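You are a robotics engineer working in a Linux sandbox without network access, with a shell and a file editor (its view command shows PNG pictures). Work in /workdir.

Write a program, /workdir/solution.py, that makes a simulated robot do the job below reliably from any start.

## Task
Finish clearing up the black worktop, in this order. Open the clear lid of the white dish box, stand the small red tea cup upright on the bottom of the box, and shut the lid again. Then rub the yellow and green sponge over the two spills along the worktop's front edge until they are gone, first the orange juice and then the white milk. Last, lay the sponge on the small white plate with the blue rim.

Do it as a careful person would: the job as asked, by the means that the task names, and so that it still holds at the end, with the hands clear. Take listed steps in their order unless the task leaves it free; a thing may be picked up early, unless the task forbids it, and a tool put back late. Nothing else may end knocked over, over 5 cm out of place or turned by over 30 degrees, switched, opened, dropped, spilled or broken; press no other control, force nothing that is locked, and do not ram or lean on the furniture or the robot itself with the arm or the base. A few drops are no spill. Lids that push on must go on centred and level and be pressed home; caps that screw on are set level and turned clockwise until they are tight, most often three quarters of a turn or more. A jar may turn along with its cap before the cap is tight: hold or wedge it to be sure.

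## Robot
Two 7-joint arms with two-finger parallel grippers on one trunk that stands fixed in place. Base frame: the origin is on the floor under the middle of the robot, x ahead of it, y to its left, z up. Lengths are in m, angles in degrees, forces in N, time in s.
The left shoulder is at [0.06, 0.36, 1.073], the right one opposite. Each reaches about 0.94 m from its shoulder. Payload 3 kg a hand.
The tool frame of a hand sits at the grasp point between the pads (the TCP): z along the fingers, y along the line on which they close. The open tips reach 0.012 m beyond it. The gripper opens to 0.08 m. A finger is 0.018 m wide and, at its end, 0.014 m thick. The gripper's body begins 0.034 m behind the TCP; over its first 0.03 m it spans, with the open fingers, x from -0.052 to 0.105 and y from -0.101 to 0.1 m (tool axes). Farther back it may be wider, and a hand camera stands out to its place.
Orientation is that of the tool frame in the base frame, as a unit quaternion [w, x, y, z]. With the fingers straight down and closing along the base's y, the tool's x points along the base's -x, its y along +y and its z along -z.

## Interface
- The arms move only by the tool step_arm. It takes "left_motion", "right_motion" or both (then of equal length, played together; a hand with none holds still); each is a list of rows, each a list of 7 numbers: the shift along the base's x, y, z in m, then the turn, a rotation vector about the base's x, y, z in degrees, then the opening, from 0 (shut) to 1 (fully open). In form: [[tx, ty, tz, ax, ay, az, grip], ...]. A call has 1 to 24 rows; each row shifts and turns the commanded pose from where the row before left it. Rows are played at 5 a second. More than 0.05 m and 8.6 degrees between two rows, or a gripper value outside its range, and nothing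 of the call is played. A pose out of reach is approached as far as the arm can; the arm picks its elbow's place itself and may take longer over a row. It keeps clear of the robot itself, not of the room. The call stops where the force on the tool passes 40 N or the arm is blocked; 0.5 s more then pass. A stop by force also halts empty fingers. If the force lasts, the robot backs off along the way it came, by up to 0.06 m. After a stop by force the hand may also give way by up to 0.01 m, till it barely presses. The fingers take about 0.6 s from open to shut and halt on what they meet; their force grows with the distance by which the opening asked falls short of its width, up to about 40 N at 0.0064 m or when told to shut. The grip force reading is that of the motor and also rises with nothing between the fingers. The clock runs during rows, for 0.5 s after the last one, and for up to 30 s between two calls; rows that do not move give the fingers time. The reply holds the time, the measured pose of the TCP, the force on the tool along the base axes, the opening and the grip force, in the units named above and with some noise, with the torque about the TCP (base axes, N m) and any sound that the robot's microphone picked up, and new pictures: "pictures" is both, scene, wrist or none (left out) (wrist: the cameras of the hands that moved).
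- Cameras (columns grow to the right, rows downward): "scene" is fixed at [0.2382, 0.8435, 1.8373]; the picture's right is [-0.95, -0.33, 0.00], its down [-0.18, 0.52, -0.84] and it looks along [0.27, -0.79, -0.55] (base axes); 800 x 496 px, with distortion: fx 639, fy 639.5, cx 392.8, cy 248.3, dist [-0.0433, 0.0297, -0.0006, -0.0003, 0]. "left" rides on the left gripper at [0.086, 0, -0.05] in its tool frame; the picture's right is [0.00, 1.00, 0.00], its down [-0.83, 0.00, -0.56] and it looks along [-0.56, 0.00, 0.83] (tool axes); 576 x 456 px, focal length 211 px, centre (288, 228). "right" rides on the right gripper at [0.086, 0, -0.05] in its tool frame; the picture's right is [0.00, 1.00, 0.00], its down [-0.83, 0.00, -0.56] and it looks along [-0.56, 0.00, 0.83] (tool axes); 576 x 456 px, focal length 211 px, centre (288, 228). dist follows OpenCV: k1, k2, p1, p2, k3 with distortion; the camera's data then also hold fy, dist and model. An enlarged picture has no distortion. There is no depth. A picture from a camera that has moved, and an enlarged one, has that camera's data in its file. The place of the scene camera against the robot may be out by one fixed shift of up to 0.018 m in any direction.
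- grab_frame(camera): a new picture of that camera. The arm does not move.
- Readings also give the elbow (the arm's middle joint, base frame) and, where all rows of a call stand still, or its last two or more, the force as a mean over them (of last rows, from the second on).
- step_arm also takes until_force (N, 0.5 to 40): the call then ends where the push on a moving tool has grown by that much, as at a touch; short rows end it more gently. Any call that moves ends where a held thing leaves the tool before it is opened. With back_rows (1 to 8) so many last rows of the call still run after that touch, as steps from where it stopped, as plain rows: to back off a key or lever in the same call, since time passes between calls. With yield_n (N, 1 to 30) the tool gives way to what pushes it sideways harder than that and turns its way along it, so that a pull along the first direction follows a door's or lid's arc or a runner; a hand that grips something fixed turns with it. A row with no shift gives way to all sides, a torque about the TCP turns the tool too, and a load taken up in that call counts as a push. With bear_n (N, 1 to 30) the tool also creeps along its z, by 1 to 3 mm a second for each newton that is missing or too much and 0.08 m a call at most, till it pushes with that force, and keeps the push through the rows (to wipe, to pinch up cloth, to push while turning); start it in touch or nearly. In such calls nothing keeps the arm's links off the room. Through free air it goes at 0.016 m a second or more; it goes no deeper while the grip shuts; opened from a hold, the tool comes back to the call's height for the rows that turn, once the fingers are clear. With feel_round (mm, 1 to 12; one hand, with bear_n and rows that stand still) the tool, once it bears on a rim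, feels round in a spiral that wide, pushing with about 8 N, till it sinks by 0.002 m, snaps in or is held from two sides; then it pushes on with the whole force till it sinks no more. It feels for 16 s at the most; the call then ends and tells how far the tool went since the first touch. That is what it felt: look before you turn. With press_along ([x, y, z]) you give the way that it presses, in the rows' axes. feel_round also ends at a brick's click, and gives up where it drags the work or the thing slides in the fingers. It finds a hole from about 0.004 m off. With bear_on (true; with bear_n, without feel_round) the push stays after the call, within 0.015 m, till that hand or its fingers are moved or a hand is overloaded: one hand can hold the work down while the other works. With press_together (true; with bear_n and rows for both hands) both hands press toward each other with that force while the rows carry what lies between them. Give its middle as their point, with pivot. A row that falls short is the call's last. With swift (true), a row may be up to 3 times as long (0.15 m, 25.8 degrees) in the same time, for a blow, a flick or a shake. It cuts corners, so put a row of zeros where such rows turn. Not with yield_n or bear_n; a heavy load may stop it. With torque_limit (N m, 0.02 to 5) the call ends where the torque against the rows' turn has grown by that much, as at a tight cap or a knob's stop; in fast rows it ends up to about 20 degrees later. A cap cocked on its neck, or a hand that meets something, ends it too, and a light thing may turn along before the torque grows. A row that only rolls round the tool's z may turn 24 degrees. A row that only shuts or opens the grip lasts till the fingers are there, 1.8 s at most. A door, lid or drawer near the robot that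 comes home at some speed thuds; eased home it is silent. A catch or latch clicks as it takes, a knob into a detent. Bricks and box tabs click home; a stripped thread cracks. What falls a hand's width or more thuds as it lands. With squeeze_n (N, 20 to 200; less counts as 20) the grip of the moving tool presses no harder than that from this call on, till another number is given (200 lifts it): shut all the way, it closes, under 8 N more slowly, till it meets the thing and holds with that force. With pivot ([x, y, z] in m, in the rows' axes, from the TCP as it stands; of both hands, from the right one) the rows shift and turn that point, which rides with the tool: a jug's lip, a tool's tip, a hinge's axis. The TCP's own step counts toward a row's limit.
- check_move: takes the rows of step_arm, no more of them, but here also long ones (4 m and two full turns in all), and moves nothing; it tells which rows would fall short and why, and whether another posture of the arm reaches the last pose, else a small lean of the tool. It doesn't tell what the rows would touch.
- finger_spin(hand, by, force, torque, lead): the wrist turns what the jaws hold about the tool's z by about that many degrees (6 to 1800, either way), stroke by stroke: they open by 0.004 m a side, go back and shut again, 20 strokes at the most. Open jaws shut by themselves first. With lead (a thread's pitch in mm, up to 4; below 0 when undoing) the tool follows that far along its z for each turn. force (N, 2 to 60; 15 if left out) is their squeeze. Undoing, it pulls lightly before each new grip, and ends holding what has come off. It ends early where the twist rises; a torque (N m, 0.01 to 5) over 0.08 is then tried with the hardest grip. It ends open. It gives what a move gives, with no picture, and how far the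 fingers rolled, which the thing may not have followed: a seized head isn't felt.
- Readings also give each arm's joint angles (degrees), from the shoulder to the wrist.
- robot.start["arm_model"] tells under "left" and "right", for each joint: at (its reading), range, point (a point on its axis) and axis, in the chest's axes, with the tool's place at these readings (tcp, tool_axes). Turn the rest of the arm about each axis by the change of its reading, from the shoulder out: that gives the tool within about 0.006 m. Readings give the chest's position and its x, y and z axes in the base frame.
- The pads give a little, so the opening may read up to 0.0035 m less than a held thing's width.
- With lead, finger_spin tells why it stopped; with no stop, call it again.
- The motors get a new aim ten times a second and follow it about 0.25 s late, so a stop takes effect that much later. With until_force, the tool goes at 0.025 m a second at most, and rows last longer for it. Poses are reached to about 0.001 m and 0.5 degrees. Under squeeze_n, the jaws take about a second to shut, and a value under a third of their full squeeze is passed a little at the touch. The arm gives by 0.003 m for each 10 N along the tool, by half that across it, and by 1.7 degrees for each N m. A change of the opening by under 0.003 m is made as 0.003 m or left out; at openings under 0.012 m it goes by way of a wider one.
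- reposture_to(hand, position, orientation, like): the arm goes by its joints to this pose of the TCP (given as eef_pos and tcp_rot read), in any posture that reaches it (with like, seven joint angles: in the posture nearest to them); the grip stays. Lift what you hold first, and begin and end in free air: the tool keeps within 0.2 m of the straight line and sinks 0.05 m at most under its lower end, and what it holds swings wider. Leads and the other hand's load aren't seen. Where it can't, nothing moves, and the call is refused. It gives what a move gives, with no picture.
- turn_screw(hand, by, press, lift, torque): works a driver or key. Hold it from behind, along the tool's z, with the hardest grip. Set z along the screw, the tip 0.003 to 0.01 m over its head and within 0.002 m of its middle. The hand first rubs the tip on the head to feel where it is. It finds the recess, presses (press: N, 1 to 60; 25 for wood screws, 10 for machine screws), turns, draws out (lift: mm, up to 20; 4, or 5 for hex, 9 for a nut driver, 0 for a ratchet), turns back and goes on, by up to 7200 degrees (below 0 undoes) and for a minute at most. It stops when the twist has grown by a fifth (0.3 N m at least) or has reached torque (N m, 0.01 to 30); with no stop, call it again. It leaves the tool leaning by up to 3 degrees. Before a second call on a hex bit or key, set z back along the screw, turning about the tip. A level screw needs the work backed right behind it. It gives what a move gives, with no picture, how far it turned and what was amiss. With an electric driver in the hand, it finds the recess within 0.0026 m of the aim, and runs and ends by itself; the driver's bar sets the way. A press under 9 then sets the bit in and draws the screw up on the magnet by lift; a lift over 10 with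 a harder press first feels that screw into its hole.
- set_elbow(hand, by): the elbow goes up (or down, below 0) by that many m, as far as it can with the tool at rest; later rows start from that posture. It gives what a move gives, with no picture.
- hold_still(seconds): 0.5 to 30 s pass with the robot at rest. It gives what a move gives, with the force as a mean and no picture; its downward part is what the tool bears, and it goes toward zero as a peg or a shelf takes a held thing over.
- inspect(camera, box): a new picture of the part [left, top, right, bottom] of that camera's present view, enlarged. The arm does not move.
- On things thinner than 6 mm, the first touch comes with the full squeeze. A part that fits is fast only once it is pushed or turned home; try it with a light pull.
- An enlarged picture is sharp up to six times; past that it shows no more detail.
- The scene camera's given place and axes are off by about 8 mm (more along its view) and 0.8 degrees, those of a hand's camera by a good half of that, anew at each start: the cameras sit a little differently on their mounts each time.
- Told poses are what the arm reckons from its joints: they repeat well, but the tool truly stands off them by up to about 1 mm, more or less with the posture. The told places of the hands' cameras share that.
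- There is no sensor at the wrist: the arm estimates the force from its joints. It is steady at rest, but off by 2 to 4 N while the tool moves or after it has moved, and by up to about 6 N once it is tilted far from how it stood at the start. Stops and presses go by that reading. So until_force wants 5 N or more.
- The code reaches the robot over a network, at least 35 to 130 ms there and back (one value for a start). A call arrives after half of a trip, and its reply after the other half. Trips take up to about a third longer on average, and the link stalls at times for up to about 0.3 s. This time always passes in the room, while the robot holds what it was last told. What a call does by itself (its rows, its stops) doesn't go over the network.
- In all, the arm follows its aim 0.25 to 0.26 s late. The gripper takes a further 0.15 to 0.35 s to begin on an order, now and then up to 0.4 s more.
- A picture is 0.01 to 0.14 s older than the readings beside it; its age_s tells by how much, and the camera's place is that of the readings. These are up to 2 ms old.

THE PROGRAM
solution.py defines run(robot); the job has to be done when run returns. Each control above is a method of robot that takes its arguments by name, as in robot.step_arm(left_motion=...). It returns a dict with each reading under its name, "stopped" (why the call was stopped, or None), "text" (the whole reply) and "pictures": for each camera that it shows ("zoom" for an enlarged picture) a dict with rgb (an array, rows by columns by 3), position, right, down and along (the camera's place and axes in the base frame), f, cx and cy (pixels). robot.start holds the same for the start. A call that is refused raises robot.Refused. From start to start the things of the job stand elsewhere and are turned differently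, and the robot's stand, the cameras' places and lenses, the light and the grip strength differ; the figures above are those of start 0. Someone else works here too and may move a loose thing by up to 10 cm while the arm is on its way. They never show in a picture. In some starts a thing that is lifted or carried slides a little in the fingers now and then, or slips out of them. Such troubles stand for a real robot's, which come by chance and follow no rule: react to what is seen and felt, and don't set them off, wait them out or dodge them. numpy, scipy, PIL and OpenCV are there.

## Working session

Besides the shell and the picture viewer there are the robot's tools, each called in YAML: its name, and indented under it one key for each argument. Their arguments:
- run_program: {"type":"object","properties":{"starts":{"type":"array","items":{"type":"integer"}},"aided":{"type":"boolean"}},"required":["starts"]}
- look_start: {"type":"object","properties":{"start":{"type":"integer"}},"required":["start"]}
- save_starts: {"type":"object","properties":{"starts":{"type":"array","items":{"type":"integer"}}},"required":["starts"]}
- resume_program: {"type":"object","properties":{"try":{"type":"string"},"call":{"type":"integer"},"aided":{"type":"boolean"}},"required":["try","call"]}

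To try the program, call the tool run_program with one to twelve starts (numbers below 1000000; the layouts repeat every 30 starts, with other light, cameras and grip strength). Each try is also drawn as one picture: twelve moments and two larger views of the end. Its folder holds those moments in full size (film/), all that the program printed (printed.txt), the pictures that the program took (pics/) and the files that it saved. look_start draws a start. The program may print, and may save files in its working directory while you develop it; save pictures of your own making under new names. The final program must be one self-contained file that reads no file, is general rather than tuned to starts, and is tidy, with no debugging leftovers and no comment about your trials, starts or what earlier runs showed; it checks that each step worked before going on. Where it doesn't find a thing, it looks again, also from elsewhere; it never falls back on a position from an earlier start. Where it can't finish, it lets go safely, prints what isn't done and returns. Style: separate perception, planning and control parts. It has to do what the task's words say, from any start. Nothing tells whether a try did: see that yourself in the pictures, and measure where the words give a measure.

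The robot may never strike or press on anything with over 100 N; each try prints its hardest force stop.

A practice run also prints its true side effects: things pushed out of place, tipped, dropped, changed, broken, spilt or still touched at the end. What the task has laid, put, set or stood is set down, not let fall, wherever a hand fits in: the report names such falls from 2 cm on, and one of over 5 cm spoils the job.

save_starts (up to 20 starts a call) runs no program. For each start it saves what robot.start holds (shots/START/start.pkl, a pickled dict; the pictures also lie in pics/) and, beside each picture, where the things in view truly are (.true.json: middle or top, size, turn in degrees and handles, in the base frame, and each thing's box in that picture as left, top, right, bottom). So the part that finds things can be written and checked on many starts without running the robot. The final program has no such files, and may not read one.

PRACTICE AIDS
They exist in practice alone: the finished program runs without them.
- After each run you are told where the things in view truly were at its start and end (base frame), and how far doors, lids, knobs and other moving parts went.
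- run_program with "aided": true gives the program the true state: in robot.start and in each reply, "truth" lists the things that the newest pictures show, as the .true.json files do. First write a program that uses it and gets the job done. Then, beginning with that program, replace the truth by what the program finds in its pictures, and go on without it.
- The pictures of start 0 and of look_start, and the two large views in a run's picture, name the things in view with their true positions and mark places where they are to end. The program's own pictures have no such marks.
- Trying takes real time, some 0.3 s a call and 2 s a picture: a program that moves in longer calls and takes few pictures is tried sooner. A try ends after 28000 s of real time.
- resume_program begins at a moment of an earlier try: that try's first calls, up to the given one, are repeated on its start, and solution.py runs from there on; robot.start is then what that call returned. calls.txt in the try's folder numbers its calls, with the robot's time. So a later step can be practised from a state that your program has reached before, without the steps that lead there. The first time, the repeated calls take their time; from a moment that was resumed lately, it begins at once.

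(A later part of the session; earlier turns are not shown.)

```bash
cd /workdir && ls && wc -l src/*.py solution.py && cmp solution.py good_035.py && echo same
```

```text
__pycache__
dev
ed.py
ends.py
fake.py
geo.py
good_035.py
last.sh
mk.sh
mka.sh
mkc.sh
mont.py
off.py
pics
runs
shots
sl.py
solution.py
src
src_027
src_028
src_035
start0
summ.py
t1.py
t10.py
t11.py
t12.py
t13.py
t14.py
t15.py
t16.py
t17.py
t18.py
t19.py
t2.py
t20.py
t21.py
t22.py
t23.py
t24.py
t25.py
t26.py
t27.py
t28.py
t29.py
t3.py
t30.py
t31.py
t32.py
t33.py
t34.py
t4.py
t5.py
t6.py
t7.py
t8.py
t9.py
v
   152 src/00_head.py
   152 src/10_perception.py
   326 src/12_finders.py
   316 src/20_planning.py
   341 src/25_motions.py
   143 src/30_control.py
   515 src/40_job.py
  1945 solution.py
  3890 total
same
```

```bash
cd /workdir && cat src/00_head.py src/10_perception.py
```

```text
"""Clear the worktop: tea cup into the dish box, wipe up two spills, sponge onto the plate.

Parts: geometry and the model of the kitchen, perception, planning, control, and the job itself.
Lengths are in m and angles in degrees; places are in the robot's base frame unless said otherwise.
"""
import contextlib
import itertools
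from dataclasses import dataclass, field, replace

import cv2
import numpy as np
from scipy import ndimage, optimize
from scipy.spatial.transform import Rotation

# ======================================================================================
# Geometry and the model of the kitchen
# ======================================================================================

X, Y, Z = np.eye(3)
HANDS = ("left", "right")
FINGERS_DOWN = np.diag([-1.0, 1.0, -1.0])
MAX_OPENING = 0.08
CAMERA_PLACE = np.array([0.086, 0.0, -0.05])  # in the tool frame
CAMERA_LEAN = 34.2                            # of its view from the tool's z

TOP = 0.82  # height of the worktop
# Fixed furniture as (x range, y range, z range) in the room frame: its origin is on the floor under
# the inner corner of the worktop, x points at the wall behind the box and y runs along the front edge.
WALL_X = 0.615
FURNITURE = {
    "worktop": ((0.0, 0.7), (-0.7, 2.0), (0.0, TOP)),
    "sink top": ((-2.0, 0.0), (-0.7, 0.0), (0.0, TOP)),
    "wall": ((WALL_X, 1.0), (-0.7, 2.0), (0.0, 2.5)),
    "wall cupboard": ((0.285, 0.7), (-0.7, 0.49), (1.505, 2.5)),
    "cooker hood": ((0.105, 0.7), (0.63, 1.6), (1.54, 2.5)),
    "dish cupboard": ((0.31, 0.7), (-0.7, -0.015), (TOP, 1.37)),
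    "hob board": ((0.078, 0.535), (0.615, 1.5), (TOP, 0.833)),
    "hob": ((0.11, 0.56), (0.715, 1.5), (TOP, 0.95)),
    "glassware": ((0.08, 0.31), (-0.7, -0.24), (TOP, 1.2)),
    "tap": ((-1.2, -0.1), (-0.7, -0.3), (TOP, 1.3)),
}

# The dish box in its own frame: origin on the floor under its middle, x from the lid's tab to the hinge.
BOX_FLOOR = TOP + 0.005
BOX_FOOT = np.array([0.135, 0.202])    # half sizes of the bottom
BOX_MOUTH = np.array([0.150, 0.217])   # half sizes under the rim
RIM_HALF = np.array([0.162, 0.229])
RIM_Z, RIM_BAR = 0.989, 0.016
HINGE = np.array([0.150, 0.0, RIM_Z])
LID_HEIGHT, LID_TAPER = 0.138, 0.017
TAB_MIDDLE = np.array([-0.1605, 0.0, 1.009])
TAB_HALF = np.array([0.0125, 0.045, 0.004])
BOWL_RADIUS, BOWL_TOP = 0.092, 0.902

CUP_RADIUS, CUP_FOOT, CUP_HEIGHT = 0.030, 0.016, 0.045
CUP_TILT = float(np.degrees(np.arctan2(CUP_HEIGHT, CUP_RADIUS - CUP_FOOT)))  # when it lies on its side
SPONGE_HALF = np.array([0.045, 0.030, 0.015])
PLATE_RADIUS, PLATE_TOP, PLATE_FLOOR = 0.075, 0.842, 0.829


def unit(v):
    return v / np.linalg.norm(v, axis=-1, keepdims=True)


def turn(axis, degrees):
    """Rotation matrix about an axis."""
    return Rotation.from_rotvec(unit(np.asarray(axis, float)) * np.radians(degrees)).as_matrix()


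def turn_between(start, end):
    """Rotation vector, in degrees, that takes one orientation to another."""
    return np.degrees(Rotation.from_matrix(end @ start.T).as_rotvec())


def wrap(degrees, period=360.0):
    return (degrees + period / 2) % period - period / 2


def bearing(v):
    return float(np.degrees(np.arctan2(v[1], v[0])))


def at_height(point, z):
    return np.array([point[0], point[1], z], float)


def hand_axes(yaw, pitch=0.0, roll=0.0):
    """Tool orientation: fingers lean from straight down toward the bearing `yaw`, then roll about themselves."""
    return turn(Z, yaw) @ turn(Y, -pitch) @ FINGERS_DOWN @ turn(Z, roll)


@dataclass(frozen=True)
class Frame:
    """A place on the floor plan with a heading. Heights pass through unchanged."""
    x: float
    y: float
    yaw: float = 0.0

    @property
    def origin(self):
        return np.array([self.x, self.y, 0.0])

    @property
    def axes(self):
        return turn(Z, self.yaw)

    def to_base(self, points):
        return np.asarray(points, float) @ self.axes.T + self.origin

    def to_local(self, points):
        return (np.asarray(points, float) - self.origin) @ self.axes

    def moved(self, shift, by=0.0):
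        return Frame(self.x + shift[0], self.y + shift[1], self.yaw + by)

    def distance(self, other):
        return float(np.hypot(self.x - other.x, self.y - other.y))


def on_lid(points, angle):
    """Where points of the shut lid (box frame) lie when it is open by an angle."""
    return (np.asarray(points, float) - HINGE) @ turn(Y, angle).T + HINGE


@dataclass
class World:
    """What is known of the kitchen. A loose thing is None while it is in a hand or not found."""
    room: Frame = None
    box: Frame = None
    lid: float = 0.0
    bowl: Frame = None
    cup: Frame = None
    sponge: Frame = None
    plate: Frame = None
    spills: dict = field(default_factory=dict)  # name -> points on the worktop

    def in_box(self, point):
        return bool((np.abs(self.box.to_local(point)[:2]) < BOX_FOOT).all())

    def floor(self, point):
        """The height of what a small thing stands on at a place."""
        if self.plate and self.plate.distance(Frame(*point[:2])) < PLATE_RADIUS - 0.02:
            return PLATE_FLOOR
        return BOX_FLOOR if self.in_box(point) else TOP


class Failure(Exception):
    """A step could not be done."""


class NoWay(Failure):
    """The arm cannot get to where a step has to be done."""

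# ======================================================================================
# Perception: the hands' cameras, and fitting shapes to their pictures
# ======================================================================================

CAMERA_AXES = turn(Y, -CAMERA_LEAN) @ np.array([Y, -X, Z]).T  # right, down and along, in the tool frame


def sample(image, pixels):
    return ndimage.map_coordinates(image, [pixels[..., 1], pixels[..., 0]], order=1, mode="nearest")


class View:
    """A picture with the place of its camera. `clear` marks the pixels that the hand does not hide."""

    def __init__(self, picture, place, axes, gains=1.0):
        self.rgb = picture["rgb"].astype(np.float32) * np.float32(gains)
        self.grey = cv2.GaussianBlur(self.rgb.mean(2), (0, 0), 0.6)
        self.place, self.axes = place, axes
        self.focal, self.centre = picture["f"], np.array([picture["cx"], picture["cy"]]) - 0.5
        self.clear = np.ones(self.grey.shape, np.uint8)
        self.clear[[0, 1, -2, -1]] = self.clear[:, [0, 1, -2, -1]] = 0

    def project(self, points):
        local = (np.asarray(points) - self.place) @ self.axes
        return self.centre + self.focal * local[..., :2] / local[..., 2:].clip(1e-3)

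    def ground(self, pixels, z):
        """Where the rays through pixels meet a level plane."""
        flat = (np.asarray(pixels) - self.centre) / self.focal
        rays = np.concatenate([flat, np.ones_like(flat[..., :1])], -1) @ self.axes.T
        return self.place + rays * (z - self.place[2]) / rays[..., 2:].clip(max=-1e-3)

    def shows(self, pixels):
        return sample(self.clear, pixels) > 0

    def brightness(self, points):
        """Grey value at points of the room; NaN where they are hidden."""
        columns, rows = np.moveaxis(self.project(points).round().clip(0, np.array(self.grey.shape[::-1]) - 1), -1, 0).astype(int)
        return np.where(self.clear[rows, columns], self.grey[rows, columns], np.nan)

    def cover(self, bodies, margin=0):
        """Mask of the pixels that convex bodies cover, each given by its corners."""
        mask = np.zeros_like(self.clear)
        for corners in bodies:
            pixels = self.project(corners).clip(-3000, 3000)
            cv2.fillConvexPoly(mask, cv2.convexHull(pixels.round().astype(np.int32)), 1)
        return cv2.dilate(mask, np.ones((2 * margin + 1, 2 * margin + 1), np.uint8)) > 0


def corners_of(*spans):
    return np.array(list(itertools.product(*spans)), float)


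def edge(start, end, bright, count):
    """Samples (point, direction, way to the brighter side) along a straight edge."""
    start, end = np.asarray(start, float), np.asarray(end, float)
    return np.array([(point, unit(end - start), bright) for point in np.linspace(start, end, count)])


def placed(edges, axes, origin):
    out = edges @ axes.T
    out[:, 0] += origin
    return out


def across(view, edges):
    """Pixels of edge samples, and unit normals in the picture that point to their brighter side."""
    points, along, bright = np.moveaxis(edges, -2, 0)
    pixels = view.project(points)
    normals = (view.project(points + 1e-3 * along) - pixels)[..., ::-1] * [1, -1]
    normals *= np.sign(((view.project(points + 1e-3 * bright) - pixels) * normals).sum(-1, keepdims=True))
    return pixels, normals / (np.linalg.norm(normals, axis=-1, keepdims=True) + 1e-9)


def contrast(view, edges, reach):
    """For each edge sample, how much brighter its bright side is (-1 to 1); 0 where it is hidden."""
    pixels, normals = across(view, edges)
    bright, dark = sample(view.grey, pixels + reach * normals), sample(view.grey, pixels - reach * normals)
    return (bright - dark) / (bright + dark + 30) * view.shows(pixels)


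def fit_edges(views, model, guess, spread, reaches=(6, 3, 2)):
    """Move a model's edges onto the edges in pictures.

    model(values, view) gives the edge samples; `spread` is how far the values may be from the guess.
    Gives the values, and the share of the samples in sight that found their edge.
    """
    values, share = np.array(guess, float), 0.0
    for reach in reaches:
        steps, rows, gaps, seen = np.arange(-reach - 1, reach + 1.01, 0.25), [], [], 0
        for view in views:
            edges = model(values, view)
            pixels, normals = across(view, edges)
            line = pixels[:, None] + steps[:, None] * normals[:, None]
            profile = sample(view.grey, line)
            rise = (profile[:, 8:] - profile[:, :-8]) / np.sqrt((profile[:, 8:] + profile[:, :-8] + 30) * 250)
            best = (rise * (1 - 0.4 * (steps[4:-4] / reach) ** 2)).argmax(1)
            visible = view.shows(line).all(1)
            found = visible & (rise[np.arange(len(best)), best] > 0.03)
            moved = [view.project(model(values + delta, view)[:, 0]) for delta in np.diag(spread) / 100]
            rows.append(np.stack([((m - pixels) * normals).sum(1) * 100 for m in moved], 1)[found])
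            gaps.append(steps[4:-4][best][found])
            seen += visible.sum()
        rows, gaps = np.concatenate(rows), np.concatenate(gaps)
        change = np.zeros(len(values))
        for scale in np.geomspace(reach, 0.6, 5):
            weighted = rows.T / (1 + ((gaps - rows @ change) / scale) ** 2)
            change = np.linalg.solve(weighted @ rows + np.eye(len(values)), weighted @ gaps + (guess - values) / spread)
        values = values + change * spread
        share = (np.abs(gaps - rows @ change) < 1.2).sum() / max(seen, 20)
    return values, share


class Camera:
    """A hand's camera. How it truly sits on its mount is measured on the fingers that it sees."""

    def __init__(self, picture, opening):
        edges = []
        for side in (-1, 1):  # where the dark pad meets the white finger: along its front, and across its back end
            front, back = side * (opening / 2 + 0.009), side * (opening / 2 + 0.0077)
            edges += [edge((0.0088, front, -0.004), (0.0088, front, 0.0095), side * Y, 14),
                      edge((0.007, back, -0.0062), (-0.006, back, -0.0062), side * Y, 14)]
        edges = np.concatenate(edges)
        view = View(picture, CAMERA_PLACE, CAMERA_AXES)

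        def model(values, _):
            twist = Rotation.from_rotvec(np.radians(values[3:])).as_matrix().T
            return placed(edges, twist, CAMERA_PLACE - twist @ (CAMERA_PLACE + values[:3]))

        shifts = corners_of(*[np.arange(-0.012, 0.0121, 0.001)] * 3)
        tried = edges - shifts[:, None, None] * np.array([1, 0, 0])[:, None]
        shift = shifts[np.minimum(contrast(view, tried, 2.0), 0.35).sum(1).argmax()]
        values, self.share = fit_edges([view], model, [*shift, 0, 0, 0], np.array([0.004] * 3 + [0.4] * 3), (3, 2, 2))
        self.shift, self.twist = values[:3], Rotation.from_rotvec(np.radians(values[3:])).as_matrix()
        pixels, normals = across(view, model(values, view))
        white = np.median([sample(view.rgb[..., c], pixels + 4 * normals) for c in range(3)], 1)
        self.gains = white.mean() / white

    def view(self, picture, opening, load=()):
        """The view that a picture gives. `load` holds the corners of a held thing in the tool frame."""
        tool = np.array([picture["right"], picture["down"], picture["along"]]).T @ CAMERA_AXES.T
        tcp = picture["position"] - tool @ CAMERA_PLACE
        view = View(picture, picture["position"] + tool @ self.shift, tool @ self.twist @ CAMERA_AXES, self.gains)
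        view.tcp, view.tool = tcp, tool
        tip = corners_of((-0.009, 0.009), (-0.001, 0.014), (-0.009, 0.012))
        shank = np.concatenate([corners_of((-0.01, 0.01), (0.005, 0.017), [-0.009]),
                                corners_of((-0.011, 0.011), (0.0, 0.028), [-0.036])])
        hand = [(part + opening / 2 * Y) * [1, side, 1] for part in (tip, shank) for side in (-1, 1)]
        hand.append(corners_of((0.0, 0.022), (-0.1, 0.1), (-0.045, -0.034)))
        view.clear[view.cover([tcp + part @ tool.T for part in hand + [load] if len(part)], 3)] = 0
        return view
```

```bash
cd /workdir && cat src/12_finders.py
```

```text
# ======================================================================================
# Perception: finding the things
# ======================================================================================

BASE = Frame(0.0, 0.0)
ROOM_EDGES = np.concatenate([edge((0, 0.04, TOP), (0, 0.75, TOP), -X, 20),
                             edge((-0.25, -0.004, TOP - 0.03), (-0.03, -0.004, TOP - 0.03), Y, 10)])
BOARD_EDGE = edge((0.2, 0.615, TOP + 0.01), (0.5, 0.615, TOP + 0.01), Y, 14)


def circle(radius, z, count=32):
    """Edge samples round a level disc that is brighter than the ground."""
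    out = np.array([turn(Z, angle)[:, 0] for angle in np.arange(count) * 360 / count])
    return np.stack([radius * out + z * Z, np.cross(Z, out), -out], 1)


def outline(view, points, count):
    """Edge samples, evenly spread, round a bright convex body as a camera sees it."""
    pixels = view.project(points).astype(np.float32)
    ring = cv2.convexHull(pixels, returnPoints=False)[:, 0]
    ring = np.append(ring, ring[0])
    way = np.append(0, np.linalg.norm(np.diff(pixels[ring], axis=0), axis=1).cumsum())
    side, part = np.divmod(np.interp((np.arange(count) + 0.5) * way[-1] / count, way, np.arange(len(ring))), 1)
    start, end = points[ring[side.astype(int)]], points[ring[side.astype(int) + 1]]
    places = start + part[:, None] * (end - start)
    return np.stack([places, unit(end - start), unit(points.mean(0) - places)], 1)


def rounded_block(middle, half, radius):
    """Points on a block with rounded edges."""
    directions = unit(corners_of(*[(1e-3, 0.4, 1)] * 3))
    return np.concatenate([middle + sign * (half - radius + radius * directions) for sign in corners_of(*[(-1, 1)] * 3)])


def search(views, edges, frame, xs, ys, yaws, reach, score=lambda c: c.clip(-0.3, 0.3)):
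    """Try an outline all over a grid in a frame. Gives the place where it stands out most, and how much."""
    shifts = frame.to_base(corners_of(xs, ys, [0.0]))
    scores = np.zeros((len(yaws), len(shifts)))
    for (i, yaw), view in itertools.product(enumerate(yaws), views):
        points, _, way = np.moveaxis(edges @ turn(Z, frame.yaw + yaw).T, 1, 0)
        bright, dark = (view.brightness(shifts[:, None] + points + side * reach * way) for side in (1, -1))
        scores[i] += score(np.nan_to_num((bright - dark) / (bright + dark + 30))).mean(1) / len(views)
    i, j = np.unravel_index(scores.argmax(), scores.shape)
    return Frame(*shifts[j, :2], frame.yaw + yaws[i]), scores[i, j]


def fit_frame(views, edges, guess, spread, reaches=(6, 3, 2)):
    """Fit the place of a rigid outline; edges(view) gives its samples in its own frame."""
    samples = {view: edges(view) for view in views}
    values, share = fit_edges(views, lambda v, view: placed(samples[view], turn(Z, v[2]), v * [1, 1, 0]),
                              [guess.x, guess.y, guess.yaw], np.array(spread), reaches)
    return Frame(*map(float, values)), share


def find_room(views):
    """The room frame, from the dark worktop's front edge and its inner corner."""
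    room, _ = search(views, ROOM_EDGES, BASE, np.arange(0.1, 1.0, 0.025), np.arange(-1.0, 0.5, 0.025),
                     np.arange(-70, 71, 3.5), 0.025)
    room, share = fit_frame(views, lambda _: ROOM_EDGES, room, (0.03, 0.03, 3), (10, 5, 2))
    return refine_room(views, room) if share > 0.4 else None


def refine_room(views, room, edges=np.concatenate([ROOM_EDGES, BOARD_EDGE])):
    return fit_frame(views, lambda _: edges, room, (0.004, 0.004, 0.2), (7, 4, 2))[0]


def box_edges(eye=None):
    """Edges of the box's foot and rim; for an eye in the box's frame, only those that stand against the ground."""
    edges = []
    for axis, sign in itertools.product((0, 1), (-1, 1)):
        out, along = sign * np.eye(3)[axis], np.eye(3)[1 - axis]
        foot, rim = BOX_FOOT[axis] * out + TOP * Z, RIM_HALF[axis] * out + RIM_Z * Z
        past_rim = None if eye is None else (eye - foot) @ out - (rim - foot) @ out * (eye[2] - TOP) / (RIM_Z - RIM_BAR - TOP)
        if eye is None or past_rim > 0.03:
            reach = (BOX_FOOT[1 - axis] - 0.035) * along
            edges.append(edge(foot - reach, foot + reach, -out, 16))
        if eye is None or past_rim < -0.03 and eye[2] > RIM_Z + 0.06:
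            reach = (RIM_HALF[1 - axis] - 0.015) * along
            edges.append(edge(rim - reach, rim + reach, -out, 16))
    return np.concatenate(edges)


def refine_box(views, box, reaches=(6, 3, 2)):
    """The box's place, fitted anew from where it was; None if it is not there."""
    fitted, share = fit_frame(views, lambda view: box_edges(box.to_local(view.place)), box, (0.01, 0.01, 1), reaches)
    return fitted if share > 0.4 else None


TAB_POINTS = rounded_block(TAB_MIDDLE, TAB_HALF, 0.003)


def tab_score(views, box, angle, shifts=np.zeros(3)):
    """How well the white tab stands out, on its sides and its ends, with the lid at an angle (-1 to 1).

    There is one score for each shift of the tab from its place.
    """
    scores = np.zeros(shifts.shape[:-1])
    for view in views:
        edges = outline(view, box.to_base(on_lid(TAB_POINTS, angle)), 60)
        sides = np.abs(edges[:, 1] @ box.axes[:, 1]) > 0.7
        if 0 < sides.mean() < 1:
            marks = (contrast(view, edges + shifts[..., None, None, :] * X[:, None], 2.5) / 0.08).clip(-1, 1)
            scores += np.minimum(marks[..., sides].mean(-1), marks[..., ~sides].mean(-1)) / len(views)
    return scores


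def scan_tab(view, box, angle):
    """From close before the tab of the raised lid: the box's place, the lid's angle and how well they fit."""
    angles = angle + np.arange(-6, 6.1, 0.4)
    shifts = corners_of(np.arange(-0.007, 0.0071, 0.001), np.arange(-0.014, 0.0141, 0.001), [0.0])
    shifts = shifts @ (box.axes @ turn(Y, angle)).T
    scores = np.array([tab_score([view], box, tried, shifts) for tried in angles])
    i, j = np.nonzero(scores > scores.max() - 0.03)
    sideways = box.axes[:, 1] * np.median(shifts[j] @ box.axes[:, 1])
    return box.moved(sideways), float(np.median(angles[i])), scores.max()


def fit_tab(views, box, angle, play, reaches):
    """The box's place and the lid's angle that fit the tab best, and the share of its outline that was found."""
    samples = {view: outline(view, box.to_base(on_lid(TAB_POINTS, angle)), 60) for view in views}
    hinge = box.to_base(HINGE)

    def model(values, view):
        swing = turn(box.axes[:, 1], values[2] - angle)
        return placed(samples[view], swing, hinge - swing @ hinge + values * [1, 1, 0])

    values, share = fit_edges(views, model, [0, 0, angle], np.array([play, play, 2.0]), reaches)
    return box.moved(values[:2]), float(values[2]), share


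def find_lid(views, box):
    """The angle of the lid, from its tab; None if the tab is not seen."""
    angles = np.arange(0.0, 83.0)
    scores = np.array([tab_score(views, box, angle) for angle in angles])
    if scores.max() < 0.62:
        return None
    angle = np.median(angles[(scores > scores.max() - 0.05) & (np.abs(angles - angles[scores.argmax()]) < 6)])
    return max(fit_tab(views, box, angle, 1e-5, (3, 2))[1], 0.0)


def find_box(views, room):
    """The box, with the side on which the lid has its tab."""
    box, _ = search(views, box_edges()[::2], room, np.arange(0.1, 0.5, 0.02), np.arange(-0.1, 0.9, 0.02),
                    np.arange(-90, 90, 5), 0.012, lambda c: c.clip(0, 0.3))
    box = refine_box(views, box, (8, 4, 2))
    return box and max((box, box.moved((0, 0), 180)),
                       key=lambda box: max(tab_score(views, box, angle) for angle in np.arange(0, 83, 2)))


def find_bowl(view, box):
    """The bowl in the box: white on white, so either side of its rim may be the brighter."""
    return search([view], circle(BOWL_RADIUS, BOWL_TOP, 48), box, np.arange(-0.055, 0.056, 0.003),
                  np.arange(-0.125, 0.126, 0.003), [0], 0.004, lambda c: np.abs(c).clip(0, 0.05))[0]


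def find_plate(views, room):
    rim = circle(PLATE_RADIUS, PLATE_TOP)
    plate, _ = search(views, rim, room, np.arange(0.03, 0.55, 0.008), np.arange(-0.1, 0.85, 0.008), [0], 0.007)
    plate, share = fit_frame(views, lambda _: rim, plate, (0.01, 0.01, 1e-3), (8, 4, 2))

    def blueness(radius):
        points = plate.to_base(circle(radius, PLATE_TOP - 0.002)[:, 0])
        return np.mean([sample(view.rgb[..., 2] - view.rgb[..., 0], view.project(points)) for view in views])

    return plate if share > 0.35 and blueness(PLATE_RADIUS - 0.009) > blueness(PLATE_RADIUS - 0.03) + 1 else None


COLOURS = {"red": (2, 13, 0.25), "orange": (26, 8, 0.35), "yellow": (50, 9, 0.4), "green": (125, 35, 0.2)}
DIRECTIONS = circle(1, 0, 36)[:, 0, :2]


def coloured(rgb, name):
    """How strongly each pixel has a colour, which is given by its hue, its spread and its least saturation."""
    hue, saturation, value = np.moveaxis(cv2.cvtColor(cv2.GaussianBlur(rgb, (0, 0), 0.7), cv2.COLOR_RGB2HSV), 2, 0)
    middle, spread, least = COLOURS[name]
    return saturation * value * ((np.abs(wrap(hue - middle)) < spread) & (saturation > least) & (saturation * value > 8))


def main_patch(mask, weights=None):
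    """The largest connected part of a mask, or the one with most weight."""
    labels, _ = ndimage.label(mask)
    sizes = np.bincount(labels[mask], None if weights is None else weights[mask], minlength=2)
    return labels == 1 + sizes[1:].argmax()


def patches(view, *names):
    """Masks of the patches that hold the first colour and may hold the others, without their faint reflections."""
    strengths = [coloured(view.rgb, name) * view.clear for name in names]
    labels, _ = ndimage.label(ndimage.binary_closing(sum(strengths) > 0, iterations=2))
    sizes = np.bincount(labels[strengths[0] > 0], minlength=1)
    for label in 1 + np.flatnonzero(sizes[1:] > 20):
        parts = [strength * (labels == label) for strength in strengths]
        near = ndimage.distance_transform_edt(parts[0] == 0) < 1.5 * np.sqrt(sizes[label])
        firm = near & (sum(part > 0.35 * np.percentile(part[part > 0], 85) for part in parts if part.any()) > 0)
        yield main_patch(ndimage.binary_closing(firm, iterations=2) | firm, parts[0])


def silhouette_gaps(view, mask):
    """A function that tells, in each direction, by how many pixels a patch misses a body's least or most outline."""
    pixels = np.argwhere(mask & ~ndimage.binary_erosion(mask))[:, ::-1]
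    reach = pixels @ DIRECTIONS.T
    uncut = view.shows(pixels[reach.argmax(0)] + 3 * DIRECTIONS)

    def gaps(*bodies):
        least, most = ((view.project(points) @ DIRECTIONS.T).max(0) - reach.max(0) + 0.4 for points in bodies)
        return (least.clip(min=0) * uncut + most.clip(max=0)) / max(uncut.mean(), 0.1)

    return gaps


@dataclass
class Stance:
    """How a thing may stand on a floor at height 0. Its coloured patch covers `least` and lies within `most`."""
    name: str
    least: np.ndarray
    most: np.ndarray
    headings: tuple = (0,)  # from which to begin a fit


@dataclass
class Sighting:
    place: Frame
    stance: str
    error: float  # mean distance between the outline that is seen and the one that is expected


def fit_body(view, mask, stances, floor):
    """Where and how a thing stands, from its patch."""
    gaps, sightings = silhouette_gaps(view, mask), []
    guess = view.ground(np.argwhere(mask).mean(0)[::-1], floor + 0.015)
    for stance in stances:
        bodies = stance.least + floor * Z, stance.most + floor * Z
        for heading in stance.headings:
            fit = optimize.least_squares(lambda v: gaps(*map(Frame(*v).to_base, bodies)), [*guess[:2], heading],
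                                         loss="soft_l1", x_scale=(0.001, 0.001, 1), max_nfev=25, diff_step=1e-5)
            scale = max((at_height(fit.x, floor + 0.015) - view.place) @ view.axes[:, 2], 0.05) / view.focal
            sightings.append(Sighting(Frame(*map(float, fit.x)), stance.name, np.abs(fit.fun).mean() * scale))
    return min(sightings, key=lambda sighting: sighting.error)


def cup_points(stance, less=0.0):
    """The cup's foot and then its mouth, each as a ring of points. A lying cup has its mouth toward x."""
    rings = np.concatenate([circle(CUP_FOOT - less, less)[:, 0], circle(CUP_RADIUS - less, CUP_HEIGHT)[:, 0]])
    if stance == "lying":
        return (rings - CUP_FOOT * X) @ turn(Y, CUP_TILT).T - 0.02 * X
    return rings if stance == "upright" else rings * [1, 1, -1] + CUP_HEIGHT * Z


def cup_stance(name):
    """Not all of the cup shows red: its foot is grey, and from above its glossy outside mirrors the ground."""
    most, (foot, mouth) = cup_points(name), np.split(cup_points(name, 0.001 if name == "upright" else 0.003), 2)
    if name == "upright":  # it is also seen from low down, where the worktop mirrors it
        return Stance(name, mouth, np.concatenate([most, most * [1, 1, -1]]))
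    least = np.concatenate([mouth, foot[foot[:, 2] > foot[:, 2].mean() - 0.002]])
    return Stance(name, least, most, tuple(range(0, 360, 45 if name == "lying" else 360)))


CUP_STANCES = [cup_stance(name) for name in ("upright", "upside down", "lying")]
SPONGE_POINTS = rounded_block((SPONGE_HALF[2] + 0.001) * Z, SPONGE_HALF + 0.0015, 0.003)
SPONGE_STANCES = [Stance("flat", SPONGE_POINTS, SPONGE_POINTS, (0, 45, 90, 135))]


def find_thing(view, world, colours, stances):
    """The best sighting of a coloured thing on the worktop or in the box; None if there is none."""
    sightings = []
    for mask in patches(view, *colours):
        middle = np.argwhere(mask).mean(0)[::-1]
        spot = view.ground(middle, TOP + 0.02)
        x, y, _ = world.room.to_local(spot)
        if -0.03 < x < WALL_X and -0.3 < y < 0.9:
            sightings.append(fit_body(view, mask, stances, world.floor(spot)))
    return min((s for s in sightings if s.error < 0.008), key=lambda s: s.error, default=None)


def find_cup(view, world, stance=None):
    return find_thing(view, world, ["red"], [known for known in CUP_STANCES if stance in (None, known.name)])


def find_sponge(view, world):
    return (find_thing(view, world, ["green", "yellow"], SPONGE_STANCES)
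            or find_thing(view, world, ["yellow", "green"], SPONGE_STANCES))


SPILLS = ("orange juice", "white milk")
STRIP_STEP = 0.002
STRIP = np.stack(np.meshgrid(np.arange(0.008, 0.2, STRIP_STEP), np.arange(-0.1, 0.61, STRIP_STEP), [TOP],
                             indexing="ij"), -1)[:, :, 0]


def wet_strip(view, world):
    """The worktop's front strip from above: where it is bare, and where each kind of spill wets it."""
    bodies = [world.box.to_base(np.concatenate([corners_of(*np.outer(half + 0.004, (-1, 1)), [z]) for half, z in
                                                ((BOX_FOOT, TOP), (RIM_HALF, RIM_Z - RIM_BAR), (RIM_HALF, RIM_Z))]))]
    for thing, points in ((world.plate, np.concatenate([circle(PLATE_RADIUS + 0.003, z)[:, 0] for z in (0.015, 0.022)])),
                          (world.sponge, SPONGE_POINTS), (world.cup, cup_points("upright"))):
        if thing:
            bodies.append(thing.to_base(points + TOP * Z))
    points = world.room.to_base(STRIP)
    pixels = view.project(points)
    bare = sample(((view.clear > 0) & ~view.cover(bodies, 2)).astype(np.float32), pixels) > 0.99
    front, _ = fit_frame([view], lambda _: ROOM_EDGES[:20], world.room, (0.005, 1e-4, 0.5), (10, 4))
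    bare &= front.to_local(points)[..., 0] > 0.006
    rgb = np.stack([sample(view.rgb[..., c], pixels) for c in range(3)], -1)
    ground = np.median(rgb[bare]) if bare.any() else 0.0
    pale = (rgb.min(2) > 2 * ground + 25) & (rgb.min(2) > 0.75 * rgb.max(2))
    orange = coloured(rgb, "orange") > 0.4 * ground + 14
    return bare, dict(zip(SPILLS, (orange & bare, pale & bare)))


def find_spill(view, world, name):
    """Points on the worktop that a spill covers."""
    wet = ndimage.binary_opening(wet_strip(view, world)[1][name], iterations=2)
    return world.room.to_base(STRIP[ndimage.binary_dilation(main_patch(wet))]) if wet.sum() > 50 else None


def find_rest(views, world, name):
    """What is left on and round a spill's place. A lamp's glare is not in the same place in two views; a spill is."""
    spill = world.room.to_local(world.spills[name])
    near = ((STRIP > spill.min(0) - 0.035) & (STRIP < spill.max(0) + 0.035)).all(2)
    strips = [wet_strip(view, world) for view in views]
    wet = near & np.any([wet[name] for _, wet in strips], 0)
    for bare, seen in strips:
        wet &= ndimage.binary_dilation(seen[name], iterations=2) | ~bare
    return world.room.to_base(STRIP[wet])
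```

```bash
cd /workdir && cat src/20_planning.py
```

```text
# ======================================================================================
# Planning: the arm's kinematics, room to move, and the search for paths
# ======================================================================================

def _hand_spheres():
    """Spheres (x, y, z, radius) that cover the gripper's body, its camera and the wrist, in the tool frame."""
    spheres = [(x, y, -0.044, 0.008) for x in (-0.014, 0.014) for y in np.linspace(-0.095, 0.095, 9)]
    spheres += [(0.0, y, z, r) for y in np.linspace(-0.081, 0.081, 6) for z, r in ((-0.060, 0.022), (-0.086, 0.024))]
    spheres += [(0.0, y, -0.128, 0.022) for y in (-0.084, -0.055, 0.055, 0.084)]
    spheres += [(-0.041, y, z, 0.013) for y in (-0.012, 0.012) for z in (-0.058, -0.075)]
    spheres += [(0.092, 0.0, -0.067, 0.022), (0.058, 0.0, -0.087, 0.009)]
    spheres += [(0.0, 0.0, z, 0.046) for z in (-0.135, -0.17, -0.21, -0.25)]
    return np.array(spheres)


HAND_SPHERES = _hand_spheres()
FINGER_SPHERES = np.array([(0.0, 0.007, 0.002, 0.009), (0.0, 0.014, -0.020, 0.011)])
NO_LOAD = np.zeros((0, 4))
HAND_MARGIN, ARM_MARGIN = 0.004, 0.010


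def carried(spheres, tcp, tool):
    """Centres (poses, spheres, 3) and radii of spheres that ride on the tool."""
    return tcp[:, None] + spheres[:, :3] @ tool.transpose(0, 2, 1), spheres[:, 3]


class Chain:
    """Kinematics of one arm, for many postures at once (rows of seven joint angles)."""

    def __init__(self, model, chest):
        self.zero = np.array(model["at"], float)
        self.low, self.high = np.array(model["range"], float).T
        self.points = np.array(model["point"]) + chest
        self.axes = np.array([unit(np.array(a)) for a in model["axis"]])
        self.tcp = np.array(model["tcp"]) + chest
        self.tool = Rotation.from_matrix(np.array(model["tool_axes"]).T).as_matrix()
        self.cross = np.array([np.cross(np.eye(3), a) for a in self.axes])
        self.shoulder = self.points[0]
        self.sense = np.sign(self.axes[0, 2])  # the left arm is the mirror image of the right one
        self.barred = []                       # postures that the arm could not be brought into

    def forward(self, q):
        """Joint places, joint axes, TCP and tool axes."""
        angle = np.radians(np.atleast_2d(q) - self.zero)
        rot, shift = np.eye(3)[None], np.zeros((len(angle), 3))
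        places, axes = np.empty((2, len(angle), 7, 3))
        for i, (point, k) in enumerate(zip(self.points, self.cross)):
            places[:, i], axes[:, i] = rot @ point + shift, rot @ self.axes[i]
            a = angle[:, i, None, None]
            rot = rot @ (np.eye(3) + np.sin(a) * k + (1 - np.cos(a)) * (k @ k))
            shift = places[:, i] - rot @ point
        return places, axes, rot @ self.tcp + shift, rot @ self.tool

    def pose(self, q):
        _, _, tcp, tool = self.forward(q)
        return tcp[0], tool[0]

    def approach(self, q, place, axes, steps, damping=1e-5):
        """Least joint motion toward a pose, as the arm itself moves. Gives the postures and what is left over."""
        q = np.array(q, float)
        for step in range(steps + 1):
            joints, hinges, tcp, tool = self.forward(q)
            twist = Rotation.from_matrix(axes @ tool.transpose(0, 2, 1)).as_rotvec()
            error = np.concatenate([place - tcp, twist], 1)
            if step == steps:
                return q, np.linalg.norm(error * [1, 1, 1, 0.1, 0.1, 0.1], axis=1)
            jac = np.concatenate([np.cross(hinges, tcp[:, None] - joints), hinges], 2)
            gram = jac.transpose(0, 2, 1) @ jac + damping * np.eye(6)
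            move = np.degrees(jac @ np.linalg.solve(gram, error[..., None]))[..., 0]
            move /= np.maximum(1.0, np.abs(move).max(1, keepdims=True) / 35.0)
            q = np.clip(q + move, self.low, self.high)

    def seeds(self, place, axes):
        """Postures with the elbow at several places, from which to solve for poses: (poses, seeds, 7)."""
        facing = np.degrees(np.arctan2(*(place - self.shoulder)[:, 1::-1].T)) * self.sense
        swings = [(0, 0, 0), (35, -20, -35), (-35, -20, 35), (35, 25, -35), (-35, 25, 35), (70, -45, -75),
                  (-70, -45, 75), (70, 45, -75), (-70, 45, 75)]
        q = np.tile([0.0, 0.0, 0.0, 110.0, 0.0, 55.0, 0.0], (len(place), len(swings), 1))
        q[..., :3] = swings
        q[..., 0] += facing[:, None]
        _, hinges, _, tool = self.forward(q.reshape(-1, 7))
        wanted = np.repeat(axes, len(swings), 0)
        sine = sum(np.einsum("ni,ni->n", np.cross(tool[..., k], wanted[..., k]), hinges[:, 6]) for k in (0, 1))
        cosine = sum(np.einsum("ni,ni->n", tool[..., k], wanted[..., k]) for k in (0, 1))
        middle = (self.low[6] + self.high[6]) / 2
        q[..., 6] = (wrap(np.degrees(np.arctan2(sine, cosine)) - middle) + middle).reshape(q.shape[:2])
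        return np.clip(q, self.low + 5, self.high - 5)

    def strain(self, q):
        """0 for an easy posture, 1 or more where a joint is too near its end or the arm too straight."""
        room = np.minimum(q - self.low, self.high - q)
        easy = np.array([38.0, 22.0, 38.0, 14.0, 38.0, 18.0, 38.0])
        least = np.array([18.0, 6.0, 18.0, 5.0, 18.0, 4.0, 10.0])
        stretched = (52.0 - q[:, 3]) / 16.0
        barred = [2 - np.abs(q - posture).max(1) / 20 for posture in self.barred]
        return np.max([((easy - room) / (easy - least)).max(1), stretched, *barred], 0).clip(0)

    def spheres(self, q):
        """Centres (postures, spheres, 3) and radii that cover the arm, from the wrist to the shoulder."""
        joints, hinges, tcp, tool = self.forward(q)
        shoulder, upper, elbow, wrist = joints[:, 0], joints[:, 2], joints[:, 3], joints[:, 4]
        along = hinges[:, 4] * np.sign(np.einsum("ni,ni->n", hinges[:, 4], wrist - elbow))[:, None]
        side = hinges[:, 5] * self.sense
        arm = [(wrist + side * s, 0.057) for s in (0.0, 0.04, 0.07)]
        arm += [((wrist + tcp - 0.207 * tool[..., 2]) / 2, 0.05)]
        arm += [(wrist - along * a + side * s, r) for a, s, r in (
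            (0.06, 0.09, 0.034), (0.10, 0.085, 0.032), (0.14, 0.075, 0.032), (0.18, 0.045, 0.05),
            (0.22, 0.0, 0.06), (0.27, 0.0, 0.06), (0.32, 0.0, 0.06))]
        arm += [(elbow + hinges[:, 3] * s, 0.06) for s in (-0.06, 0.0, 0.06)]
        arm += [(shoulder + (upper - shoulder) * t, 0.063) for t in (0.8, 0.6, 0.4)]
        return np.stack([c for c, _ in arm], 1), np.array([r for _, r in arm])

    def body(self, q):
        """The same for the hand and the arm together."""
        _, _, tcp, tool = self.forward(q)
        return tuple(np.concatenate(parts, axis) for parts, axis in
                     zip(zip(carried(HAND_SPHERES[18:], tcp, tool), self.spheres(q)), (1, 0)))


def slab(frame, middle, half, lean=np.eye(3)):
    """A block (middle, axes, half sizes) that is given in a frame."""
    return frame.to_base(middle), frame.axes @ lean, np.asarray(half, float)


def sloping_walls(low_half, low_z, high_half, high_z, thickness):
    """The four walls of a tub or a dome as (middle, half sizes, lean)."""
    for axis, sign in itertools.product((0, 1), (-1, 1)):
        spread = high_half[axis] - low_half[axis]
        middle, half = (low_z + high_z) / 2 * Z, np.full(3, np.hypot(high_z - low_z, spread) / 2)
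        middle[axis] = sign * ((low_half[axis] + high_half[axis]) / 2 - thickness / 2)
        half[axis], half[1 - axis] = thickness / 2, (low_half[1 - axis] + high_half[1 - axis]) / 2
        yield middle, half, turn((Y, -X)[axis], sign * np.degrees(np.arctan2(spread, high_z - low_z)))


def solids(world):
    """The kitchen as lists of blocks by name, and of upright drums (middle, radius, half height) by name."""
    blocks = {name: [slab(world.room, np.mean(span, 1), np.ptp(span, axis=1) / 2)] for name, span in FURNITURE.items()}
    box = world.box
    blocks["box"] = [slab(box, *wall) for wall in sloping_walls(BOX_FOOT, TOP, BOX_MOUTH, RIM_Z, 0.005)]
    blocks["rim"] = [slab(box, *wall) for wall in sloping_walls(RIM_HALF, RIM_Z - RIM_BAR, RIM_HALF, RIM_Z, 0.014)]
    crown, crown_z = BOX_MOUTH - LID_TAPER, RIM_Z + LID_HEIGHT
    panes = list(sloping_walls(BOX_MOUTH, RIM_Z, crown, crown_z, 0.004))
    panes += [((crown_z - 0.002) * Z, (*crown, 0.002), np.eye(3)), (TAB_MIDDLE, TAB_HALF, np.eye(3))]
    blocks["lid"] = [slab(box, on_lid(middle, world.lid), half, turn(Y, world.lid) @ lean)
                     for middle, half, lean in panes]
    if world.sponge:
        blocks["sponge"] = [slab(world.sponge, (TOP + SPONGE_HALF[2]) * Z, SPONGE_HALF)]
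    drums = {}
    for name, radius, top in (("cup", CUP_RADIUS, TOP + CUP_HEIGHT + 0.005), ("plate", PLATE_RADIUS, PLATE_TOP),
                              ("bowl", BOWL_RADIUS, BOWL_TOP)):
        thing = getattr(world, name)
        if thing:
            drums[name] = (at_height(thing.origin, (TOP + top) / 2), radius, (top - TOP) / 2)
    return blocks, drums


class Space:
    """Room to move: the kitchen, the other arm, and what the fingers hold and may touch."""

    def __init__(self, world, other_arm, opening=MAX_OPENING, touch=(), load=NO_LOAD):
        blocks, self.drums = solids(world)
        self.other_arm, self.touch = other_arm, touch
        finger = FINGER_SPHERES + [0, opening / 2, 0, 0]
        self.tips = np.concatenate([finger, finger * [1, -1, 1, 1], load])
        names, parts = zip(*[(name, part) for name in blocks for part in blocks[name]])
        self.touchable = np.array([name in touch for name in names])
        self.axes = np.concatenate([axes for _, axes, _ in parts], 1).astype(np.float32)
        self.offset = np.concatenate([middle @ axes for middle, axes, _ in parts]).astype(np.float32)
        self.half = np.concatenate([half for _, _, half in parts]).astype(np.float32)

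    def distance(self, points, touching=False):
        """Distance from points (..., 3) to the nearest thing."""
        flat = points.reshape(-1, 3).astype(np.float32)
        out = np.abs(flat @ self.axes - self.offset) - self.half
        x, y, z = out[:, 0::3], out[:, 1::3], out[:, 2::3]
        gap = np.sqrt(x.clip(0) ** 2 + y.clip(0) ** 2 + z.clip(0) ** 2) + np.maximum(np.maximum(x, y), z).clip(max=0)
        gap = (gap[:, ~self.touchable] if touching else gap).min(1)
        for name, (middle, radius, half) in self.drums.items():
            if not (touching and name in self.touch):
                side = np.hypot(flat[:, 0] - middle[0], flat[:, 1] - middle[1]) - radius
                over = np.abs(flat[:, 2] - middle[2]) - half
                gap = np.minimum(gap, np.hypot(side.clip(0), over.clip(0)) + np.maximum(side, over).clip(max=0))
        return gap.reshape(points.shape[:-1])

    def in_sight(self, eye, target, width=0.02):
        line = target + np.linspace(0.06, np.linalg.norm(eye - target), 20)[:, None] * unit(eye - target)
        return self.distance(line).min() > width

    def hand_room(self, tcp, tool):
        """For each tool pose, the room that the hand has beyond its safety margin; below 0 it is too tight."""
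        (body, body_radii), (tips, tip_radii) = carried(HAND_SPHERES, tcp, tool), carried(self.tips, tcp, tool)
        return np.minimum((self.distance(body) - body_radii).min(1) - HAND_MARGIN,
                          (self.distance(tips, touching=True) - tip_radii).min(1) - HAND_MARGIN / 2)

    def arm_room(self, chain, q):
        """The same for the arm at each posture, against the kitchen and the robot itself."""
        def gap(a, a_radii, b, b_radii):
            squares = (a ** 2).sum(2)[..., None] + (b ** 2).sum(-1)[..., None, :] - 2 * a @ np.swapaxes(b, -1, -2)
            return (np.sqrt(squares.clip(0)) - a_radii[:, None] - b_radii).min((1, 2))

        centres, radii = chain.body(q)
        first = len(HAND_SPHERES) - 18
        arm, near, gripper = slice(first, None), slice(0, first + 4), slice(0, first - 4)
        forearm, upper_arm = slice(first + 4, first + 11), slice(-3, None)
        column = chain.shoulder + np.array([0.03, -0.05, -0.13, -0.21, -0.29])[:, None] * Z
        return np.min([(self.distance(centres[:, arm]) - radii[arm]).min(1) - ARM_MARGIN,
                       gap(centres, radii, *self.other_arm) - 0.035,
                       gap(centres[:, near], radii[near], column, np.array([0.12, 0.12, 0.075, 0.075, 0.1])),
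                       gap(centres[:, near], radii[near], centres[:, upper_arm], radii[upper_arm]),
                       gap(centres[:, gripper], radii[gripper], centres[:, forearm], radii[forearm])], 0)

    def clearance(self, chain, q):
        return np.minimum(self.hand_room(*chain.forward(q)[2:]), self.arm_room(chain, q))


@dataclass
class Option:
    """One way to do a step: tool poses (place, axes) to pass through, and how little it is liked."""
    poses: list
    cost: float = 0.0
    note: object = None
    posture: np.ndarray = None    # where the arm is to start it from
    final: np.ndarray = None      # and where it ends up
    clearance: float = 0.0


def best_options(chain, options, spaces, now, reposture=True, least=0.0, count=4):
    """The best options that the arm can follow, best first.

    spaces[i] is the room on the way to pose i. With `reposture` the arm may take any posture for the first
    pose, else it goes there straight from the posture `now`.
    """
    if not options:
        return []
    places = np.array([[place for place, _ in o.poses] for o in options])
    axes = np.array([[tool for _, tool in o.poses] for o in options])
    roomy = np.min([space.hand_room(places[:, i], axes[:, i]) for i, space in enumerate(spaces)], 0) >= least
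    if not roomy.any():
        return []
    options, places, axes = list(itertools.compress(options, roomy)), places[roomy], axes[roomy]
    if reposture:
        seeds = np.concatenate([chain.seeds(places[:, 0], axes[:, 0]), np.tile(now, (len(options), 1, 1))], 1)
        which = np.repeat(np.arange(len(options)), seeds.shape[1])
        q, error = chain.approach(seeds.reshape(-1, 7), places[which, 0], axes[which, 0], 14, damping=1e-3)
        ok = (error < 0.002) & (chain.strain(q) < 1)
        q, which = q[ok], which[ok]
        _, distinct = np.unique(np.c_[which, np.round(q[:, [0, 2, 4]] / 14)], axis=0, return_index=True)
        q, which = q[distinct], which[distinct]
        places, axes = (np.concatenate([a[:, :1], a], 1) for a in (places, axes))
    else:
        which, q = np.arange(len(options)), np.tile(now, (len(options), 1))
        places, axes = (np.concatenate([np.repeat(a[None, None], len(options), 0), b], 1)
                        for a, b in zip(chain.pose(now), (places, axes)))
    first, room, strain = q.copy(), np.full(len(q), np.inf), np.zeros(len(q))
    for leg, space in enumerate(spaces):
        shift = places[:, leg + 1] - places[:, leg]
        twist = Rotation.from_matrix(axes[:, leg + 1] @ axes[:, leg].transpose(0, 2, 1)).as_rotvec()
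        steps = int(np.ceil(max(np.linalg.norm(shift, axis=1).max() / 0.03,
                                np.linalg.norm(twist, axis=1).max() / 0.2, 0.5)))
        for t in np.arange(1, steps + 1) / steps:
            if not len(q):
                return []
            place, tool = places[:, leg] + shift * t, Rotation.from_rotvec(twist * t).as_matrix() @ axes[:, leg]
            after, error = chain.approach(q, place[which], tool[which], 2)
            strain = np.maximum(strain, np.maximum(chain.strain(after), (np.abs(after - q).max(1) - 15) / 15))
            ok = (error < 0.003) & (strain < 1)
            if ok.any():
                left, index = np.unique(which[ok], return_inverse=True)
                room[ok] = np.min([room[ok], space.hand_room(place[left], tool[left])[index],
                                   space.arm_room(chain, after[ok])], 0)
            ok &= room >= least
            q, which, first, room, strain = after[ok], which[ok], first[ok], room[ok], strain[ok]
    cost = (np.array([o.cost for o in options])[which] + tightness(room) + 2 * strain ** 2
            + np.abs(first - now).sum(1) / 400 + (np.abs(first[:, [0, 2, 4]]).max(1) / 130) ** 2 / 2)
    return [replace(options[which[i]], posture=first[i], final=q[i], clearance=float(room[i]), cost=float(cost[i]))
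            for i in np.argsort(cost)[:count]]


def joint_route(chain, space, start, goal, rng, direct=True):
    """Postures that lead from one posture to another on straight lines in joint space, or None."""
    ends = space.clearance(chain, np.array([start, goal]))

    def room(a, b):
        """How far each of the lines a -> b stays above the room it needs; less is needed near the two ends."""
        a, b = np.broadcast_arrays(np.atleast_2d(a), np.atleast_2d(b))
        t = np.linspace(0, 1, int(np.abs(b - a).max() / 4) + 2)[:, None, None]
        q = (a + (b - a) * t).reshape(-1, 7)
        need = np.min([np.full(len(q), 0.02)] + [end - 0.001 + np.abs(q - posture).max(1) * 0.0008
                                                 for end, posture in zip(ends, (start, goal))], 0)
        return (space.clearance(chain, q) - need).reshape(len(t), -1).min(0)

    if direct and room(start, goal)[0] >= 0:
        return [goal]
    trees = [[[start]], [[goal]]]
    for spread in (12, 20, 30, 30, 40, 40, 50, 50):
        vias = start + (goal - start) * rng.uniform(0, 1, (150, 1)) + rng.normal(0, spread, (150, 7))
        vias = vias[chain.strain(vias) < 1]
        vias = vias[space.clearance(chain, vias) > 0.03][:30] if len(vias) else vias
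        if not len(vias):
            continue
        reached = []
        for tree in trees:
            routes = [min(tree, key=lambda r: np.abs(r[-1] - via).sum() + 40 * len(r)) for via in vias]
            free = room(np.array([r[-1] for r in routes]), vias) >= 0
            reached.append([r + [via] if ok else None for r, via, ok in zip(routes, vias, free)])
            tree += [r for r in reached[-1] if r]
        whole = [a[1:] + b[-2::-1] for a, b in zip(*reached) if a and b]
        if whole:
            return min(whole, key=lambda r: np.abs(np.diff([start] + r, axis=0)).max(1).sum())
    return None


def tightness(room):
    return 3 * (1 - room.clip(max=0.02) / 0.02) ** 2
```

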